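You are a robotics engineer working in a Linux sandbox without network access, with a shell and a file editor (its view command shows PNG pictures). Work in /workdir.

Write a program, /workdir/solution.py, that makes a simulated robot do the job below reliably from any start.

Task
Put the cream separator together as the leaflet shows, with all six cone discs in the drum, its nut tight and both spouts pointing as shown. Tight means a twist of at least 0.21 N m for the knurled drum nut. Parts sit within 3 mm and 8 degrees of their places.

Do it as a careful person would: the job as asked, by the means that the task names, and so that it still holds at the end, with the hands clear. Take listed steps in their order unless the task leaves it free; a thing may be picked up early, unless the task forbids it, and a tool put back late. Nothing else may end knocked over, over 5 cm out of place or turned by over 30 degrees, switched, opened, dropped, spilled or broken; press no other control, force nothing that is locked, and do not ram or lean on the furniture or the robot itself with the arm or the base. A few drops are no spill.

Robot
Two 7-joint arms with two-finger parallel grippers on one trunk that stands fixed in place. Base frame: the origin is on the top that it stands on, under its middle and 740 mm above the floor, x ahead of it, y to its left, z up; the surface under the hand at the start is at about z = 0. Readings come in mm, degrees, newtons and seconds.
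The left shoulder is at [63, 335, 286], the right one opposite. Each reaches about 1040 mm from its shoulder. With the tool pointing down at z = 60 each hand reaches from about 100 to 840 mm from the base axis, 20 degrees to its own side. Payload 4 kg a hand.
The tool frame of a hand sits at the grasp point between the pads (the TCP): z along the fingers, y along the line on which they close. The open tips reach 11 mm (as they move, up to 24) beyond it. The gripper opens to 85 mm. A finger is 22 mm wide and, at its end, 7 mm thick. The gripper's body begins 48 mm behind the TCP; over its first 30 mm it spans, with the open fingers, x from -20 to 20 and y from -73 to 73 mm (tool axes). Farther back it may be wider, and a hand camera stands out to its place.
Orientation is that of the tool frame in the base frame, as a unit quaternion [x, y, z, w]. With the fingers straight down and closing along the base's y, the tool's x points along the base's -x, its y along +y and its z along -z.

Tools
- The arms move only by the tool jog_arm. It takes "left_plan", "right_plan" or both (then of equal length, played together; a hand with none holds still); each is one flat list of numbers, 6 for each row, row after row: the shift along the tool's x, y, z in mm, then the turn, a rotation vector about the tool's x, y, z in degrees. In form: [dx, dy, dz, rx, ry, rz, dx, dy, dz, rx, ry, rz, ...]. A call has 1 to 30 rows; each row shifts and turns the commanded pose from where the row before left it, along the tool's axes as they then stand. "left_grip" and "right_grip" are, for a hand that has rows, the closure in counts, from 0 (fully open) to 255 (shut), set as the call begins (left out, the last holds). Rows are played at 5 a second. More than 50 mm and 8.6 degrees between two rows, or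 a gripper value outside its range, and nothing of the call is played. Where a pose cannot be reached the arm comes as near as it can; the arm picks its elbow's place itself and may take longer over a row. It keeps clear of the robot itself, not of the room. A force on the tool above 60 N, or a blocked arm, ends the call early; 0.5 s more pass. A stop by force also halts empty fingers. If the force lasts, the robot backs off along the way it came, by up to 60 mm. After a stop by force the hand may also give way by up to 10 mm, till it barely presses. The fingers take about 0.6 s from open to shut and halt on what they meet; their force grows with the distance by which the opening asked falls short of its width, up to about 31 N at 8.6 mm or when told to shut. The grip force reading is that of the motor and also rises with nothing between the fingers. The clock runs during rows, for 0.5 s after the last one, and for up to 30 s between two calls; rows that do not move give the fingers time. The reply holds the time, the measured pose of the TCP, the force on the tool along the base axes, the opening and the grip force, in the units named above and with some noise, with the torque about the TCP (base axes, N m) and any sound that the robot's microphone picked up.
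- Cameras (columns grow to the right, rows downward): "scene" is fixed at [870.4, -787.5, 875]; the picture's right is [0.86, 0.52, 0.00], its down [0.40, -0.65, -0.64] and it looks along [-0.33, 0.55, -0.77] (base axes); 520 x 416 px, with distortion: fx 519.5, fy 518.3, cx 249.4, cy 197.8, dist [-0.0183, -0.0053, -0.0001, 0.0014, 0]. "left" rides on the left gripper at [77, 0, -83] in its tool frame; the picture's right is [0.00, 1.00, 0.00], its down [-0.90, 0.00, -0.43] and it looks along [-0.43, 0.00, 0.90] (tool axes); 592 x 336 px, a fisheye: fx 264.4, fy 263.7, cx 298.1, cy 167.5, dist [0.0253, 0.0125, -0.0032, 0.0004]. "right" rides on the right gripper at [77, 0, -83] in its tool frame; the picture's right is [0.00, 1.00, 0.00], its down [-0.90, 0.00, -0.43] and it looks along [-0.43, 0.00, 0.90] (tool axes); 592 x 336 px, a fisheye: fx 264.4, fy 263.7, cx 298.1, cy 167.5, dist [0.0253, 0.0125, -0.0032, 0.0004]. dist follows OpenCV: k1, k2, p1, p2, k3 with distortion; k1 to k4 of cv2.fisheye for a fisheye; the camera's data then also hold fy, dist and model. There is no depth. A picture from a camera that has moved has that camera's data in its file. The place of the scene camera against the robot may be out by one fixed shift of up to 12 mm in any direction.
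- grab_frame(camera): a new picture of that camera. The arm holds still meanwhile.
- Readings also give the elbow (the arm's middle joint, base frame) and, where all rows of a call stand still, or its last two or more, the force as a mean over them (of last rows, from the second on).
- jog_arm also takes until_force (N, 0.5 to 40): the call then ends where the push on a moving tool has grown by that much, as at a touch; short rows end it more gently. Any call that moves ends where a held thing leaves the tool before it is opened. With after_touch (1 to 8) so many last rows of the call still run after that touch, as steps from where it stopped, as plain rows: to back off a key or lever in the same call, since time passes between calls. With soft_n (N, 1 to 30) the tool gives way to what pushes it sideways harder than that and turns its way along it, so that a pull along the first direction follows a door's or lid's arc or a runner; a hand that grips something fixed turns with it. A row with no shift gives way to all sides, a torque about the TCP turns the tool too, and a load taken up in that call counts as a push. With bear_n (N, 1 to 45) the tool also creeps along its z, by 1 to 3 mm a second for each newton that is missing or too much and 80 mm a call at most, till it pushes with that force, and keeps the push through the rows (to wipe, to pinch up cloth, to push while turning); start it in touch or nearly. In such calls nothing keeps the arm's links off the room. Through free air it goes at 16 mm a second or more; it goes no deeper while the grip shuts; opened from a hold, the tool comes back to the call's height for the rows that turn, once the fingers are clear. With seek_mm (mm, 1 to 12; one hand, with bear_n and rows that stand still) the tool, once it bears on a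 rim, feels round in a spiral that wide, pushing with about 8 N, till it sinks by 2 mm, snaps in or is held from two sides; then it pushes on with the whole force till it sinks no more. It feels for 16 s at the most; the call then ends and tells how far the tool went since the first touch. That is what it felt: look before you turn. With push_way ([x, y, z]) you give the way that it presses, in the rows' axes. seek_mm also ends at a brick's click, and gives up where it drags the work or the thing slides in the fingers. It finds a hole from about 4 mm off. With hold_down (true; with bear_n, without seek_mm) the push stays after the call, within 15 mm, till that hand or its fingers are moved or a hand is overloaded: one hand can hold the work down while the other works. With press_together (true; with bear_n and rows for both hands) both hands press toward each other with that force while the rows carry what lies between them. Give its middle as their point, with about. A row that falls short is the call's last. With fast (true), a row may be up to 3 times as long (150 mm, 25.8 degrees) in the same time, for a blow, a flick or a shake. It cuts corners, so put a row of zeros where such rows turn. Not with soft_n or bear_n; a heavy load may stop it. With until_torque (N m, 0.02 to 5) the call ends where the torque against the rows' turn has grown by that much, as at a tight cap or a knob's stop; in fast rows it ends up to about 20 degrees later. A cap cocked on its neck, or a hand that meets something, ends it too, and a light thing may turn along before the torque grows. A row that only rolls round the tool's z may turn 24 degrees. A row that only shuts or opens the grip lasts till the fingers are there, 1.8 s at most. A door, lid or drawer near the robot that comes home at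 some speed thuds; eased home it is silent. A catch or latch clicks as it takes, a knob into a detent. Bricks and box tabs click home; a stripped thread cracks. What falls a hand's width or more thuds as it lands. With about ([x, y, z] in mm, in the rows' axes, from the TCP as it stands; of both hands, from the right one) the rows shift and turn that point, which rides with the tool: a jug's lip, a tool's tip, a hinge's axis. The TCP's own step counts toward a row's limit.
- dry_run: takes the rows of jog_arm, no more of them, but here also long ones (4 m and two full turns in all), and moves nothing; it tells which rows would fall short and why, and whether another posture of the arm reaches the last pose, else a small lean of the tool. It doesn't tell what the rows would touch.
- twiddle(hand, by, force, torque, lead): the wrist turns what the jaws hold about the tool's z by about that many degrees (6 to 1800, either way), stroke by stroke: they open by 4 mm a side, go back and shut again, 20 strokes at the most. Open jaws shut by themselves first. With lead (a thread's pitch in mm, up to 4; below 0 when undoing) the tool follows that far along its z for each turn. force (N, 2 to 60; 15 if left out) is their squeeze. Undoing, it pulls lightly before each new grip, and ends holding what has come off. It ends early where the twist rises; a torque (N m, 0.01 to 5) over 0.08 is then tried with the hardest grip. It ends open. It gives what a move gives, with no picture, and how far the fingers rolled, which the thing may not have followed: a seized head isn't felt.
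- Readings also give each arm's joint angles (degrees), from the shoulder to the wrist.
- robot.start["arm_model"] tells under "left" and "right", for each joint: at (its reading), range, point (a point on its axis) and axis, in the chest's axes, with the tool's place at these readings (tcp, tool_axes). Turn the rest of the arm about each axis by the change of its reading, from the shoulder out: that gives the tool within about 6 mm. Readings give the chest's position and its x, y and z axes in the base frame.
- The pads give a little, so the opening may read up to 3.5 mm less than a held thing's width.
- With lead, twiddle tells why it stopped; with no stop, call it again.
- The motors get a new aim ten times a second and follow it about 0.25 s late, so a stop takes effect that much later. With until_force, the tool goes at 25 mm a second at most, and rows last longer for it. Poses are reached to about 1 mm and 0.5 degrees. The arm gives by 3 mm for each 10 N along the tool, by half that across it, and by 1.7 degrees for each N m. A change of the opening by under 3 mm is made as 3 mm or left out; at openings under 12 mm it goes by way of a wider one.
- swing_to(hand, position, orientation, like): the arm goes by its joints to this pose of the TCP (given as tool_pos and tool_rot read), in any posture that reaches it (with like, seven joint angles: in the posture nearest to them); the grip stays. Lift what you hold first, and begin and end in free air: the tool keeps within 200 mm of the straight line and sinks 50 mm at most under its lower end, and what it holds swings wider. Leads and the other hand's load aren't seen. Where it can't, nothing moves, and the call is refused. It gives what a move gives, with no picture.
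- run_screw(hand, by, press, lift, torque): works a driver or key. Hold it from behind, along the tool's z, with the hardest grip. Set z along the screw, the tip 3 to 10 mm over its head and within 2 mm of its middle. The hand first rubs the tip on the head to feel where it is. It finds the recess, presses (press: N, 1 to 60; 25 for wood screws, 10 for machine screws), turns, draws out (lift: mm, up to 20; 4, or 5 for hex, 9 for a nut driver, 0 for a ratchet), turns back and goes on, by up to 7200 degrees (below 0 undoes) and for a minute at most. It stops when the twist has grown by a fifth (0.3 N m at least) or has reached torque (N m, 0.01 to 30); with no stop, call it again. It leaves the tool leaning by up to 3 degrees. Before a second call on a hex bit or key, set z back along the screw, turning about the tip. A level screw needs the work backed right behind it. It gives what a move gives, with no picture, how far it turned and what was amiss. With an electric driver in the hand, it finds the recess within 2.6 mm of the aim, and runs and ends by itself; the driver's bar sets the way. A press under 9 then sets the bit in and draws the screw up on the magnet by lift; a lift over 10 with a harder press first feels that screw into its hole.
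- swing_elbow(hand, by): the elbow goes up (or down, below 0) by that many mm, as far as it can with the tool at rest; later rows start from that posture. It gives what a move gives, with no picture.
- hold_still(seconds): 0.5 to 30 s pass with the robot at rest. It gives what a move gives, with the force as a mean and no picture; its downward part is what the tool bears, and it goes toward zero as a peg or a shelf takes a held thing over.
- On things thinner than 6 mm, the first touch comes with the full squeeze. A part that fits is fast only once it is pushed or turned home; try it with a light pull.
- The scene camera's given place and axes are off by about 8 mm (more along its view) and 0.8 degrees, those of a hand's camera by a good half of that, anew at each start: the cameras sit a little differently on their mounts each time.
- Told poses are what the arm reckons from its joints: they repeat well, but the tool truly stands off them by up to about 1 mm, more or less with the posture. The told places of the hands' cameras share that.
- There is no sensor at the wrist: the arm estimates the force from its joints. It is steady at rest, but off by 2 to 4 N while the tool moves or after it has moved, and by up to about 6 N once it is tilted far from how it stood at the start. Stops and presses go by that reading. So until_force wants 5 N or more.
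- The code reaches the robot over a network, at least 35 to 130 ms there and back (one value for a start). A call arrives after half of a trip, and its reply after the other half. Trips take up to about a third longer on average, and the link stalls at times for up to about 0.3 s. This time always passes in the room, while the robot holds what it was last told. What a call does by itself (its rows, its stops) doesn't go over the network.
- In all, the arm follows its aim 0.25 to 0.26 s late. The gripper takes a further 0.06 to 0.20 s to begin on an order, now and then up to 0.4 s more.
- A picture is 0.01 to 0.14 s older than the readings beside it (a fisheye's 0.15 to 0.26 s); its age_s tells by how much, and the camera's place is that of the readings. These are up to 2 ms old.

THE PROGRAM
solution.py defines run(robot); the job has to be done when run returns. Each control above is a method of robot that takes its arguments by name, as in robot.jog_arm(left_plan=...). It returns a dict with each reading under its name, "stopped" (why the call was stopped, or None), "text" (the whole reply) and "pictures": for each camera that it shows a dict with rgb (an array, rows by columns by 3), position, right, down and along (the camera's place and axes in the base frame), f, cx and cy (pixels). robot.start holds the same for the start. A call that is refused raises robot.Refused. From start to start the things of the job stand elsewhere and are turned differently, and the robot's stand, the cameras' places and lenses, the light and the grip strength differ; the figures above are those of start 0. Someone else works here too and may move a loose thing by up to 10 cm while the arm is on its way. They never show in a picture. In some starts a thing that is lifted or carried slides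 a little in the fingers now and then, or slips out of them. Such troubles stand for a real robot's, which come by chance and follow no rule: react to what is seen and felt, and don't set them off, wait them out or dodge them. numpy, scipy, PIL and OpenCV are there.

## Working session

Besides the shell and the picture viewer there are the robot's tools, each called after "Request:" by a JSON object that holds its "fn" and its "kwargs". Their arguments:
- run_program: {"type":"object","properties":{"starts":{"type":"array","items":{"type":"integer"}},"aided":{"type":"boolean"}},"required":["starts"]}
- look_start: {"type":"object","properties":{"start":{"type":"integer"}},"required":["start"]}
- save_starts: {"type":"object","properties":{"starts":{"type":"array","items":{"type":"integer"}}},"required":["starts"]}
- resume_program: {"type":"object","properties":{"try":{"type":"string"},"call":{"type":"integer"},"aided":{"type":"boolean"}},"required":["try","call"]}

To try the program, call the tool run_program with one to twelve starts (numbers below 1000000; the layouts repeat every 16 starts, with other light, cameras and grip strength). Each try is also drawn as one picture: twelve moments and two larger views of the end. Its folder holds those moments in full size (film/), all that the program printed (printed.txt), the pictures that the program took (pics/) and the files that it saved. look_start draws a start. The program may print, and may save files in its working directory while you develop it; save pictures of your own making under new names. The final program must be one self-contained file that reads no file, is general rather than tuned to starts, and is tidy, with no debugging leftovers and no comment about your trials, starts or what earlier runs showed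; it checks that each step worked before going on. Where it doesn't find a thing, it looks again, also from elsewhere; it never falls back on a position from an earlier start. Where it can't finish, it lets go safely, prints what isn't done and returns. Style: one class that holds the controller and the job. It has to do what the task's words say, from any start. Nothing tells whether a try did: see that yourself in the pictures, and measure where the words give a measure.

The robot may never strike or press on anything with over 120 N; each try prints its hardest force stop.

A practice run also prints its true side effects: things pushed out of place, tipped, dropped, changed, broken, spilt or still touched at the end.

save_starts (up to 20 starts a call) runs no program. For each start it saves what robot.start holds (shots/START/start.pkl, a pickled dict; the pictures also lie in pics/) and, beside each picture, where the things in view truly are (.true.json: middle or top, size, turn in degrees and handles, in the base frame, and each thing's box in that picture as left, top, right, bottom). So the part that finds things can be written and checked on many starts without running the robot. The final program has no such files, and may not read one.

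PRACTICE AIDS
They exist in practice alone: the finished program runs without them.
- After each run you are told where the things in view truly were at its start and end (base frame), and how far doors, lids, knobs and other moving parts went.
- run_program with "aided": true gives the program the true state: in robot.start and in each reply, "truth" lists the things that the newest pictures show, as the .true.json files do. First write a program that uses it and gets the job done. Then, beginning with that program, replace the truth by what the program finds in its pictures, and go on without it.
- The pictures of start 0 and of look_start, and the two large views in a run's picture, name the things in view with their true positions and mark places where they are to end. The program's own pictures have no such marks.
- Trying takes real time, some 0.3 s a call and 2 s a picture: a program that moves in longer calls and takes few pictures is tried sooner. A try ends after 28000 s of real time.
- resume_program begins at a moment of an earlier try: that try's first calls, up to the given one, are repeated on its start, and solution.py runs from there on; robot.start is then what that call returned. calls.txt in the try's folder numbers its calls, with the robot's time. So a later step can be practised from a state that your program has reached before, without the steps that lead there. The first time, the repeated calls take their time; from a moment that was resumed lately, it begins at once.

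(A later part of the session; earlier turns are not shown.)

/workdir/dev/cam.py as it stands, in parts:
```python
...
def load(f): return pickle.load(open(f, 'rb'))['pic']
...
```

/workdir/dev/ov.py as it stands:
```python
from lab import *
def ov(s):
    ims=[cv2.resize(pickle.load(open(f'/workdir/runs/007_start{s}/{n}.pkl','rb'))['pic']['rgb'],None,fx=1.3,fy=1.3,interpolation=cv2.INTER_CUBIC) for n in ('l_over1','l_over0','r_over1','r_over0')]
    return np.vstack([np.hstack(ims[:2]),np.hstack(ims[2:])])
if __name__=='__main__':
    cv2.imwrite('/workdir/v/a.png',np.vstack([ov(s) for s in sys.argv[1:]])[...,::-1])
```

```bash
cd /workdir/dev; python3 ov.py 2; cat ../runs/032_start4/printed.txt | tail -60 | cut -c1-260
```

```text
  twiddle off [ 0.58  0.1  -0.48] [  1.3  -0.4 145.4] F [0.0, -1.7, 0.9] T [0.33, -0.1, -0.1] open 41.9 t 486.0 n 236
the twist at the wrist rose to the torque asked for {'stopped': 'the twist at the wrist rose to the torque asked for', 'time': 486.0, 'fingers rolled': 207.0, 'strokes': 4, 'pictures': {}}
== snap 238 t=486.8 nut
-- 11 skim milk spout
  locate 0.64 [630.87 193.98  10.13] z[0. 0.] yaw -91.8 moved [-0.1 -0.3  0.1] p0241_l_skim_milk_spout
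  gripped pos [631.2, 193.4, 86.2] open 77.5 25.7 q [34, 55, 44, 73, -39, 66, 29] elb -38
  sight [0.58 0.53] held d [-0.32  0.29 -0.18] [ 0.2 -0.4  0.1] stand d [-0.62  1.06 -0.02] open 77.5 p0247_l_skim_milk_spout
  settle [-0.7 -0.8  0.6] -> [0.31 0.55 0.75] [-0.01  0.13  0.23] 2
  left lined pos [520.7, -85.1, 278.7] open 77.5 25.4 q [59, 52, 58, 42, -42, 99, -59] elb -35
  down off [ 0.12 -0.65  0.35] [ 0.  0. -0.] F [-0.2, 2.6, 2.8] T [-0.3, 0.15, 0.33] open 77.5 t 508.1 n 250
  truth [539.0, -100.0, 134.0] yaw 90.0 tilt 0 [100.0, 168.0]
== snap 253 t=510.4 skim milk spout
-- 12 cream spout
  locate 0.62 [524.91 157.79  10.21] z[0. 0.] yaw 88.5 moved [0.6 0.9 0.2] p0256_r_cream_spout
  settle [-0.2 -0.6 -1.2] -> [ 0.49  0.31 -0.12] [ 0.04 -0.11 -0.02] 2
  gripped pos [525.1, 157.3, 60.4] open 78.5 26.1 q [43, 64, -9, 45, 8, 71, -6] elb 0
  sight [0.57 0.48] held d [ 0.45  0.52 -0.45] [-0.  -0.3 -0.3] stand d [0.29 0.52 0.04] open 78.5 p0264_r_cream_spout
  settle [ 0.1 -1.9 -0.1] -> [ 0.34  0.39 -0.06] [ 0.09 -0.2  -0.09] 1
  right lined pos [519.8, -85.0, 252.0] open 78.5 25.5 q [28, 30, 0, 75, 0, 73, -33] elb 0
  down off [0.14 0.07 0.24] [-0.  -0.1 -0.1] F [-1.0, -1.8, 2.6] T [0.35, -0.24, 0.04] open 78.5 t 532.3 n 266
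  truth [539.0, -73.0, 183.0] yaw 90.0 tilt 0 [162.0, 204.0]
== snap 269 t=534.0 cream spout
-- 13 float chamber
  locate 0.66 [653.09 368.06  10.14] z[ 0. -0.] yaw -144.0 moved [ 0.1 -0.9  0.1] p0272_l_float_chamber
  settle [-0.6 -0.6 -0.7] -> [ 0.51 -0.86  0.75] [-0.01  0.23 -0.16] 2
  gripped pos [653.2, 367.3, 61.0] open 77.9 26.1 q [18, 58, 47, 72, -42, 66, 25] elb -45
  sight [0.59 0.63] held d [-0.87  0.82  0.03] [-0.  -0.4 -0. ] stand d [-0.16 -0.4  -0.03] open 77.9 p0280_l_float_chamber
  settle [-2.2  0.1 -0. ] -> [ 0.24  0.54 -0.32] [ 0.14 -0.33  0.  ] 1
  left lined pos [520.7, -86.0, 261.6] open 77.9 25.8 q [56, 49, 42, 45, -30, 92, 14] elb -17
  down off [ 0.04 -0.26  0.18] [-0.  -0.1  0. ] F [-1.6, 2.3, 2.7] T [-0.12, -0.21, 0.18] open 77.9 t 552.2 n 282
  truth [520.0, -86.0, 219.0] yaw 168.0 tilt 0 [198.0, 240.0]
== snap 285 t=554.0 float chamber
-- 14 float
  locate 0.63 [ 410.34 -287.49   10.02] z[-0. -0.] yaw 84.0 moved [0.3 0.5 0. ] p0289_r_float
  gripped pos [410.4, -287.7, 49.8] open 11.9 26.4 q [2, 31, -5, 123, 6, 24, 26] elb -1
  sight [0.54 0.6 ] held d [ 0.31  0.09 -0.07] [ 0.1  0.4 -0. ] stand d [-0.18 -0.04  0.01] open 11.9 p0295_r_float
  settle [ 1.4  0.  -0.9] -> [ 0.23 -0.18 -0.34] [-0.06  0.08 -0.19] 1
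  right lined pos [520.3, -85.8, 262.4] open 11.9 26.0 q [22, 31, -8, 72, 4, 76, -2] elb -1
  down off [0.03 0.01 0.46] [-0.1 -0.2  0.3] F [3.1, -0.7, 2.1] T [0.19, 0.58, -0.03] open 11.6 t 570.8 n 297
  truth [520.0, -86.0, 224.0] yaw 73.0 tilt 0 [210.0, 238.0]
== snap 300 t=572.6 float
-- 15 milk tank
  locate 0.70 [446.56 314.17   9.82] z[ 0. -0.] yaw 88.0 moved [ 0.6  0.2 -0.2] p0303_l_milk_tank
  settle [ 0.8 -0.4  0.3] -> [-0.54 -0.23 -0.38] [0.01 0.36 0.01] 1
  gripped pos [424.7, 244.7, 94.1] open 2.6 21.7 q [52, 34, 48, 118, -29, 40, 31] elb -27
  sight [0.52 0.61] held d [ 2.65 -1.31 -1.58] [1.2 1.1 0.3] stand d [-0.06  0.05  0.02] open 2.6 p0310_l_milk_tank
  settle [-1.7 -2.1 -1.2] -> [0.09 0.39 0.02] [ 0.21 -0.   -0.19] 1
  left lined pos [458.2, -123.1, 331.2] open 2.6 21.6 q [62, 47, 40, 35, -23, 103, 19] elb -9
  down off [ 0.29 -0.11  0.62] [-0.3 -0.2  0.4] F [0.1, 2.9, 2.6] T [-0.42, 0.04, 0.24] open 2.6 t 589.3 n 312
  truth [520.0, -87.0, 277.0] yaw 46.0 tilt 0 [234.0, 319.0]
== snap 315 t=591.5 milk tank
-- 16 tap
  locate 0.56 [ 434.85 -236.09   10.  ] z[ 0. -0.] yaw 90.0 moved [-0.2 -0.1 -0. ] p0318_r_tap
  settle [0.2 0.8 0.4] -> [-0.05 -0.11  0.35] [-0.14  0.21  0.17] 1
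  gripped pos [434.7, -236.2, 111.7] open 21.1 25.5 q [10, 26, -4, 113, 3, 40, -2] elb -1
  sight [0.57 0.66] held d [-0.13 -0.07  0.02] [ 0.  0. -0.] stand d [ 0.17 -0.83 -0.01] open 21.1 p0325_r_tap
  settle [-0.6  1.1 -0.1] -> [-0.11 -0.53  0.17] [-0.26 -0.19 -0.34] 2
  right lined pos [520.3, -87.0, 372.9] open 21.1 25.9 q [23, 30, -9, 54, 5, 96, -2] elb -1
  down off [ 0.09 -0.54  0.17] [-0.  -0.1  0. ] F [2.8, -1.8, 3.9] T [0.21, 0.24, -0.04] open 21.1 t 611.2 n 328
== snap 331 t=613.0 tap
```

View /workdir/v/a.png

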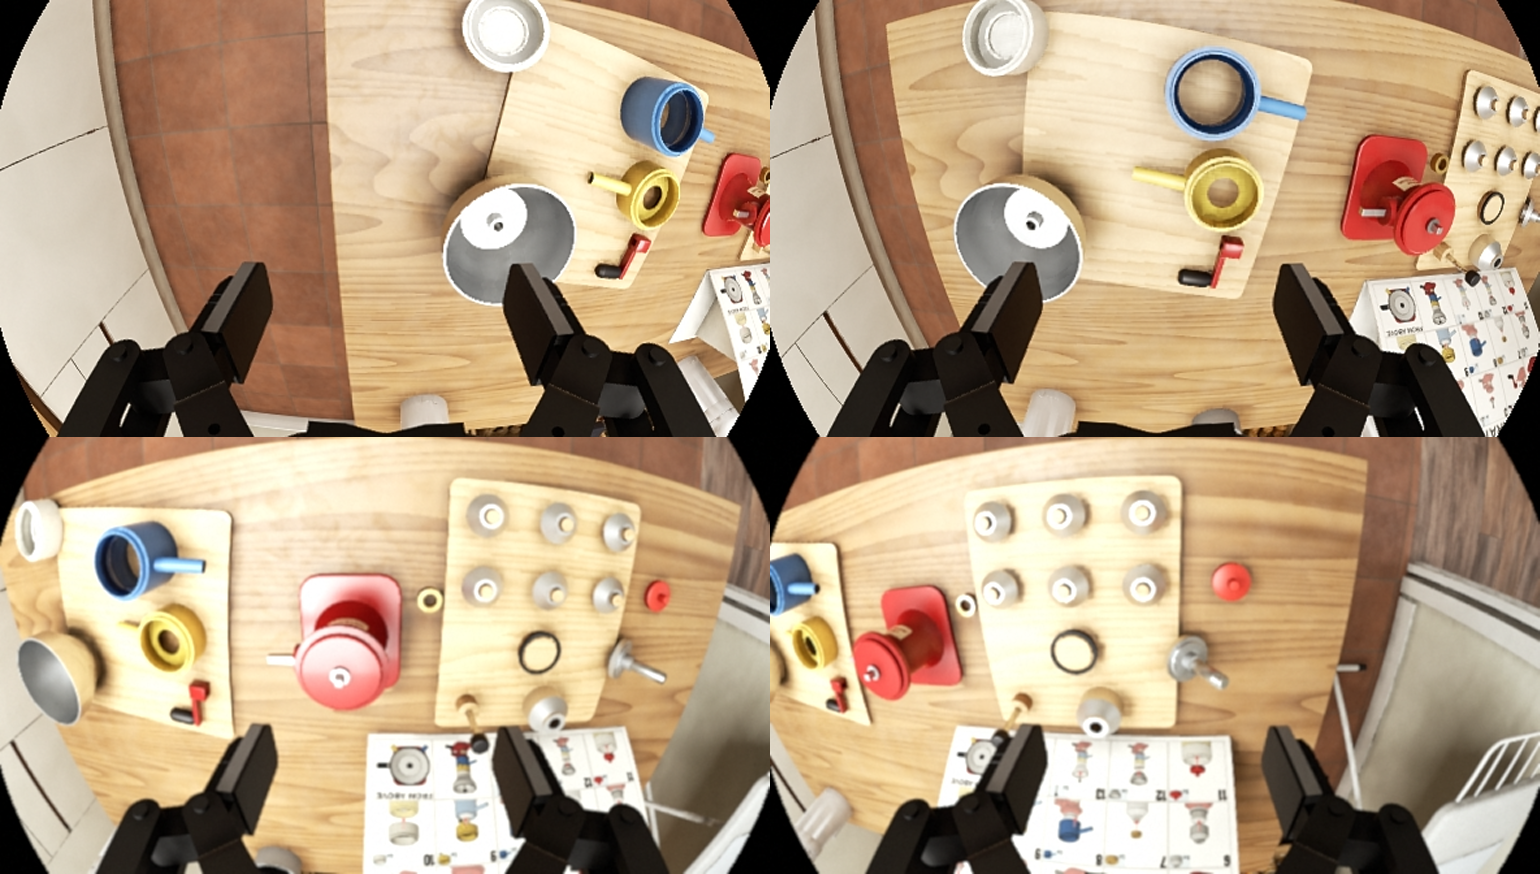

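View /workdir/start0/pics/000_scene.png

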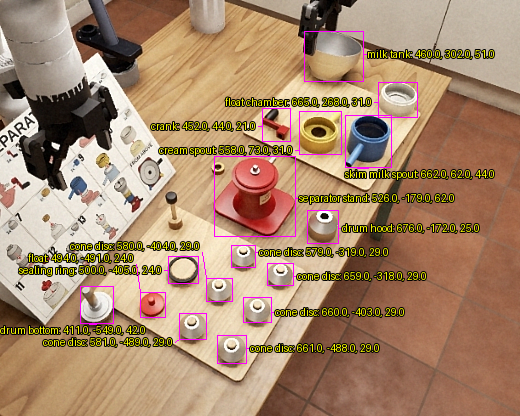

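```bash
cd /workdir/dev; python3 - <<'E'
import pickle,numpy as np
from scipy.spatial.transform import Rotation as R
for s in range(16):
    d=pickle.load(open(f'/workdir/shots/{s}/start.pkl','rb'))
    print(s,*[(np.round(d[h+'_tool_pos']).astype(int).tolist(),np.round(d[h+'_joint angles']).astype(int).tolist()) for h in('left','right')], d['chest position'])
print(d.keys()); 
for j in d['arm_model']['left']['joints'] if 'joints' in d['arm_model']['left'] else d['arm_model']['left']: print(j)
E
cat ../runs/007_start7/printed.txt | cut -c1-250 | head -30; grep -h -A12 'crank' ../runs/009_start4/printed.txt | cut -c1-220 | head -40
```

```text
0 ([543, 12, 306], [29, 40, -11, 50, 7, 91, 143]) ([406, -474, 324], [16, 11, 48, 94, -8, 78, -148]) [-0.1, -0.1, 285.9]
1 ([454, 73, 363], [28, 22, -7, 69, 3, 89, 145]) ([368, -276, 350], [116, -31, 71, 100, 29, 91, 132]) [-0.1, -0.1, 286.0]
2 ([460, -13, 372], [32, 32, -19, 53, 10, 97, 133]) ([439, -439, 334], [32, 18, 66, 90, -16, 83, -145]) [-0.0, 0.0, 285.7]
3 ([460, -12, 369], [40, 30, 0, 54, 0, 95, 140]) ([429, -403, 358], [36, 12, 60, 89, -11, 85, -156]) [0.0, 0.2, 286.0]
4 ([543, 25, 287], [21, 40, -24, 56, 15, 87, 139]) ([530, -424, 309], [22, 30, 56, 77, -25, 85, -147]) [0.0, 0.0, 285.7]
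5 ([540, 65, 328], [19, 35, -20, 56, 12, 91, 144]) ([443, -408, 370], [35, 15, 62, 84, -14, 88, -153]) [-0.1, -0.1, 285.7]
6 ([543, -23, 295], [34, 43, -5, 46, 4, 91, 142]) ([439, -527, 377], [2, 18, 43, 76, -12, 90, -140]) [-0.0, 0.0, 285.8]
7 ([456, 57, 384], [25, 24, -17, 62, 7, 94, 140]) ([433, -329, 293], [122, -40, 83, 99, 39, 87, 136]) [0.0, 0.0, 285.9]
8 ([460, -10, 384], [40, 30, 0, 51, 0, 98, 140]) ([421, -397, 360], [39, 10, 60, 90, -9, 85, -158]) [0.2, 0.0, 285.9]
9 ([459, 4, 384], [39, 29, -1, 54, 0, 97, 141]) ([432, -470, 328], [21, 16, 56, 90, -14, 81, -144]) [-0.2, -0.0, 285.8]
10 ([543, 12, 317], [30, 39, -8, 48, 5, 92, 144]) ([453, -423, 384], [31, 18, 63, 80, -16, 92, -150]) [0.0, 0.1, 285.9]
11 ([539, 71, 312], [16, 36, -26, 59, 15, 88, 142]) ([373, -269, 370], [118, -28, 72, 96, 27, 93, 134]) [-0.1, 0.2, 286.1]
12 ([444, 124, 314], [2, 22, -38, 83, 13, 80, 139]) ([389, -245, 371], [125, -27, 79, 93, 26, 92, 134]) [0.0, -0.1, 285.8]
13 ([455, -64, 365], [46, 36, 4, 45, -2, 99, 136]) ([385, -383, 300], [108, -43, 71, 105, 40, 91, 138]) [-0.2, 0.0, 285.6]
14 ([544, -24, 279], [18, 51, -55, 47, 40, 96, 124]) ([355, -292, 360], [111, -32, 66, 100, 29, 93, 132]) [0.0, 0.0, 285.9]
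15 ([537, 89, 310], [13, 34, -28, 62, 15, 87, 143]) ([359, -287, 337], [114, -32, 69, 103, 30, 90, 131]) [-0.1, -0.3, 285.9]
dict_keys(['stopped', 'text', 'time', 'left_tool_pos', 'left_tool_rot', 'left_force', 'left_wrist_torque', 'left_opening', 'left_finger_force', 'left_joint angles', 'left_elbow', 'right_tool_pos', 'right_tool_rot', 'right_force', 'right_wrist_torque', 'right_opening', 'right_finger_force', 'right_joint angles', 'right_elbow', 'chest position', 'chest axes', 'pictures', 'arm_model'])
at
range
point
axis
slides
tcp
tool_axes
r_cal1 t 27.9 pos [501.0, -99.2, 194.8] F [0.4, 1.0, 0.7] T [-0.24, -0.01, -0.14] open 85.3 0.1 q [167, -54, 99, 87, 54, 83, -41] elb -112
r_cal2 t 32.4 pos [500.8, -99.0, 194.9] F [0.3, -0.9, -0.2] T [0.29, 0.07, -0.18] open 85.3 0.1 q [167, -68, 81, 87, 68, 98, 69] elb -198
  locate 0.49 [448.55 114.06  20.98] z[ 1.8 57.3] yaw 178.2 moved [-0.2  0.5 -0. ] p0024_l_crank
  settle [-0.8  0.4  0.1] -> [-0.99  0.26  0.53] [-0.22  0.02  0.  ] 4
  settle [ 0.  -0.1 -0.2] -> [-0.69  0.46 -0.07] [0.04 0.38 0.06] 4
  picked pos [427.9, 137.0, 75.4] F [-0.4, -0.7, -3.3] T [0.21, 0.14, -0.27] open 7.9 25.8 q [24, 49, 7, 83, -13, 75, -10] elb 0
== snap 37 t=64.9 picked
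  sight [0.41 0.66] held d [-0.58 -1.1  -0.65] [-0.   1.1  0.2] stand d [0.62 0.35 0.13] open 7.9 p0039_l_crank
  settle [-2.   0.6 -1.5] -> [ 0.1   0.29 -0.11] [-0.09 -0.2   0.15] 4
  lined pos [499.6, 23.8, 52.8] F [-0.3, 1.7, -2.9] T [-0.24, -0.19, -0.21] open 7.9 25.1 q [98, 72, 54, 125, -24, -21, -58] elb -113
== snap 44 t=72.6 lined
   ![45] stopped in row 5 (left hand): the force on the tool changed by as much as was asked; the commanded pose now lies on the row's line, as far along as the tool got
short 31.689863968654507
  pushed pos [499.1, 13.2, 52.7] F [0.2, 2.0, -2.8] T [-0.25, -0.13, -0.24] open 7.9 25.2 q [99, 72, 55, 123, -24, -18, -57] elb -115
  truth [521.0, 27.0, 47.0] yaw 89.0 tilt 1 [9.0, 86.0]
== snap 46 t=74.2 pushed
```

```bash
cd /workdir/dev; cat e13.py e12.py; cat ../runs/029_start4/printed.txt | cut -c1-200 | head -50; cat ../runs/028_start1/log.txt | cut -c1-250 | head -30
```

```text
def run(robot):
    b = Dev(Spy(robot)); b.restore('/workdir/runs/014_start4/snap86.pkl')
    for i in range(2, 10): b.trial(i)
    step, thing = b.begin(10)
    plan = b.pick(step, thing); h = plan.hand
    goal = b.line_up(h, step, plan.yaw); b.show(h, h + ' lined')
    b.push(h, goal, -Z, 6); b.rel(h, goal, 'down'); b.look(h); b.snap('nut touches')
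def run(robot):
    b = Dev(Spy(robot)); h='right'; rng = np.random.default_rng(int(abs(robot.start['right_tool_pos'][0]) * 10))
    import sys, io; out = open('log.txt', 'w'); sys.stdout = io.StringIO()
    b.move(h, shift(520, -400, 300) @ pointing_down(0)); b.look(h)
    R = lambda: b.robot.truth['sealing ring']
    c = np.array(R()['centre']); tool = shift(c[0], c[1], 22 - 8 + 19.4) @ pointing_down(0)
    b.move(h, raised(tool, 130), opening=70); b.look(h); c = np.array(R()['centre'])
    def o(): x = R(); return f"[{b.opening(h)} {b.state[h+'_finger_force']} slip {(b.tool(h)-tool)[2,3] - x['centre'][2] + 24:.0f} t{x['tilt']}]"
    b.move(h, raised(tool, 15), rest=1)
    for k in range(12):
        w = rng.choice([57.9, 57.55, 57.2]); pre = rng.choice([62, 67])
        b.grip(h, pre); b.move(h, tool, step=8, rest=1)
        b.play(h, [np.zeros(6)], w); s = f'{w} {pre} {o()} y{(b.tool(h)-tool)[1,3]:.1f}'
        b.play(h, [np.r_[0, 0, -16, 0, 0, 0]]); s += o()
        if R()['centre'][2] > 32:
            b.play(h, [np.zeros(6)] * 3); s += o()
        if R()['centre'][2] > 36:
            up = b.tool(h); b.move(h, raised(up, 150), shift(0, 130, 150) @ up @ turn(Z * 25), rest=2); s += ' carried' + o()
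            b.move(h, raised(up, 150), raised(up, 20), rest=1); s += o()
        z = R()['centre'][2]
        if z > 30: b.move(h, raised(tool, (b.tool(h)-tool)[2,3] + 28 - z), step=8, rest=1)
        print(s, file=out, flush=True)
        b.grip(h, 66)
        if R()['tilt'] > 3 or np.abs(np.array(R()['centre']) - c).max() > 2.5: print('lost', R(), file=out); break
    out.close()
-- 2 sealing ring
  locate 0.65 [ 515.91 -320.99   22.  ] z[ 0. -0.] yaw 90.0 moved [0.9 0.  0. ] p0088_r_sealing_ring
  gripped pos [516.3, -320.7, 34.3] open 56.1 0.0 q [0, 41, -1, 104, 2, 34, 11] elb -2
  sight [0.64 0.59] held d [ 0.8  -0.11  0.08] [ 0.  -0.2  0. ] stand d [ 0.24 -0.44  0.11] open 56.1 p0100_r_sealing_ring
  right lined pos [519.7, -85.7, 222.6] open 56.1 0.1 q [23, 32, -7, 77, 4, 69, -2] elb -1
  down off [-0.11  0.48 10.23] [0.  0.2 0.2] F [1.2, 0.5, 2.2] T [0.13, 0.12, 0.01] open 56.1 t 134.1 n 101
  truth [520.0, -87.0, 130.0] yaw 103.0 tilt 0 [128.0, 132.0]
== snap 104 t=136.1 sealing ring
-- 3 cone disc
  locate 0.69 [ 677.18 -405.23   20.98] z[ 0. -0.] yaw 90.0 moved [ 1.2  0.8 -0. ] p0106_r_cone_disc
  gripped pos [677.2, -405.5, 39.3] open 47.5 26.0 q [-6, 57, 1, 64, -1, 58, 7] elb -2
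  sight [0.57 0.59] held d [-0.6   0.22  0.27] [-0.1  0.5 -0. ] stand d [-0.29  0.48  0.02] open 47.5 p0112_r_cone_disc
  settle [-1.1 -0.7  0. ] -> [ 0.27  0.5  -0.19] [-0.29  0.07 -0.01] 2
  right lined pos [521.1, -84.9, 220.8] open 47.5 25.9 q [23, 33, -7, 76, 4, 70, -2] elb -1
  down off [0.08 0.59 4.91] [-0.3  0.1 -0. ] F [1.0, -2.1, 1.4] T [0.33, 0.11, -0.03] open 47.5 t 152.7 n 115
  truth [([520.0, -86.0, 140.0], 0)]
== snap 118 t=154.7 cone disc
-- 4 cone disc
  locate 0.66 [ 675.79 -319.6    21.  ] z[ 0. -0.] yaw 90.0 moved [ 0.8  1.4 -0. ] p0120_r_cone_disc
  gripped pos [676.5, -319.1, 40.0] open 47.5 25.9 q [1, 56, 0, 66, -1, 57, 0] elb -2
  sight [0.6  0.63] held d [-0.51 -0.51  0.23] [ 0.4 -0.6  0. ] stand d [-0.07 -0.12 -0.01] open 47.5 p0126_r_cone_disc
  settle [0.2 1.4 0.8] -> [ 0.14  0.13 -0.55] [-0.05  0.04 -0.18] 2
  right lined pos [521.0, -85.1, 221.1] open 47.5 25.6 q [23, 32, -7, 78, 4, 68, -2] elb -1
  down off [0.04 0.12 1.4 ] [-0.1  0.  -0.2] F [2.4, -0.9, 1.5] T [0.27, 0.14, -0.08] open 47.5 t 171.2 n 129
  truth [([520.0, -86.0, 140.0], 0), ([520.0, -86.0, 145.0], 0)]
== snap 132 t=173.4 cone disc
-- 5 cone disc
  locate 0.67 [ 674.91 -235.11   21.01] z[0. 0.] yaw 90.0 moved [-0.1  0.9  0. ] p0134_r_cone_disc
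  settle [ 0.5  0.6 -0.5] -> [ 0.49  0.11 -0.31] [-0.34 -0.04 -0.3 ] 2
  gripped pos [675.4, -235.2, 39.1] open 45.9 25.3 q [7, 57, -2, 64, 2, 58, 4] elb -2
  sight [0.58 0.61] held d [0.12 0.19 0.53] [-0.2  0.2 -0. ] stand d [ 0.03 -0.12  0.04] open 45.9 p0142_r_cone_disc
  settle [-0.2 -1.1 -0.1] -> [ 0.55 -0.16 -0.35] [ 0.07 -0.09  0.05] 2
  right lined pos [521.0, -86.0, 220.7] open 45.9 25.6 q [23, 33, -7, 77, 4, 69, -2] elb 0
  down off [-0.34 -0.28  2.25] [-0.3  0.2  0. ] F [0.2, -1.7, 0.9] T [0.48, -0.03, -0.03] open 45.9 t 190.8 n 145
  truth [([520.0, -86.0, 140.0], 0), ([520.0, -86.0, 145.0], 0), ([520.0, -87.0, 150.0], 1)]
== snap 148 t=192.8 cone disc
-- 6 cone disc
  locate 0.70 [ 596.71 -405.79   20.98] z[0. 0.] yaw 90.0 moved [ 0.7  0.2 -0. ] p0150_r_cone_disc
  settle [ 0.1  0.1 -1. ] -> [ 0.09 -0.21  0.52] [ 0.45 -0.06  0.18] 1
  gripped pos [596.8, -406.0, 39.9] open 45.5 25.4 q [-6, 48, 4, 85, -4, 46, -2] elb -3
  sight [0.6  0.56] held d [-0.35  0.    0.39] [-0.1  0.1  0. ] stand d [ 0.32 -0.18  0.05] open 45.5 p0157_r_cone_disc
  settle [ 0.2  0.3 -1.1] -> [0.43 0.25 0.11] [-0.21 -0.25 -0.16] 1
  right lined pos [521.4, -85.8, 221.9] open 45.5 26.2 q [23, 33, -7, 77, 4, 70, -2] elb -1
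  down off [-0.66  0.43  1.76] [0.  0.2 0.3] F [1.6, -1.3, 1.3] T [0.31, 0.1, 0.0] open 45.5 t 209.2 n 159
  truth [([520.0, -86.0, 140.0], 0), ([519.0, -86.0, 145.0], 0), ([520.0, -86.0, 150.0], 1), ([520.0, -86.0, 156.0], 0)]
== snap 162 t=211.2 cone disc
-- 7 cone disc
  locate 0.66 [ 595.69 -319.94   20.99] z[0. 0.] yaw 90.0 moved [ 0.7  1.1 -0. ] p0164_r_cone_disc
  settle [ 0.2  0.9 -0.1] -> [-0.59 -0.06  0.21] [ 0.23 -0.23  0.11] 1
  gripped pos [595.3, -320.4, 40.0] open 47.5 25.7 q [1, 47, 1, 86, 0, 45, 0] elb -1
  try 55.85 56.0 [0.1, 0.0, 0.0]
  try 55.52 55.7 [1.4, 1.2, 1.2]
  try 55.85 55.7 [0.4, 0.1, 0.2]
  try 55.52 55.7 [0.2, 0.6, 0.5]
hop [56.0 0.0 dz -13.8 t2 y90.0 [58.0, 58.0]]
hopped {'name': 'sealing ring', 'centre': [523.0, -236.0, 12.0], 'size': [58.0, 58.0, 4.0], 'yaw': 90.0, 'tilt': 0, 'foot_top_z': [10.0, 14.0]}
B w0 touch 9.8 F2.4[6.5 29.7 dz -1.2 t0 y90.0 [58.0, 58.0]][6.5 30.0 dz -1.3 t0 y90.0 [58.0, 58.0]] carried[6.5 30.0 dz -0.5 t1 y64.0 [58.0, 58.0]][0.0 24.8 dz 310.5 t105 y-112.0 [58.0, 58.0]] end [ 262. 1666. -750.] t0
B w4 touch 64.8 F0.0[4.0 0.0 dz 807.7 t0 y130.0 [58.0, 58.0]][4.0 0.0 dz 823.2 t0 y130.0 [58.0, 58.0]] end [0. 0. 0.] t0
B w0 touch 113.0 F1.5[0.0 25.3 dz 850.7 t0 y130.0 [58.0, 58.0]][0.0 24.9 dz 850.8 t0 y130.0 [58.0, 58.0]] end [0. 0. 0.] t0
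B w6 touch 112.2 F1.6[6.1 0.0 dz 851.0 t0 y130.0 [58.0, 58.0]][6.1 0.0 dz 851.0 t0 y130.0 [58.0, 58.0]] end [0. 0. 0.] t0
```

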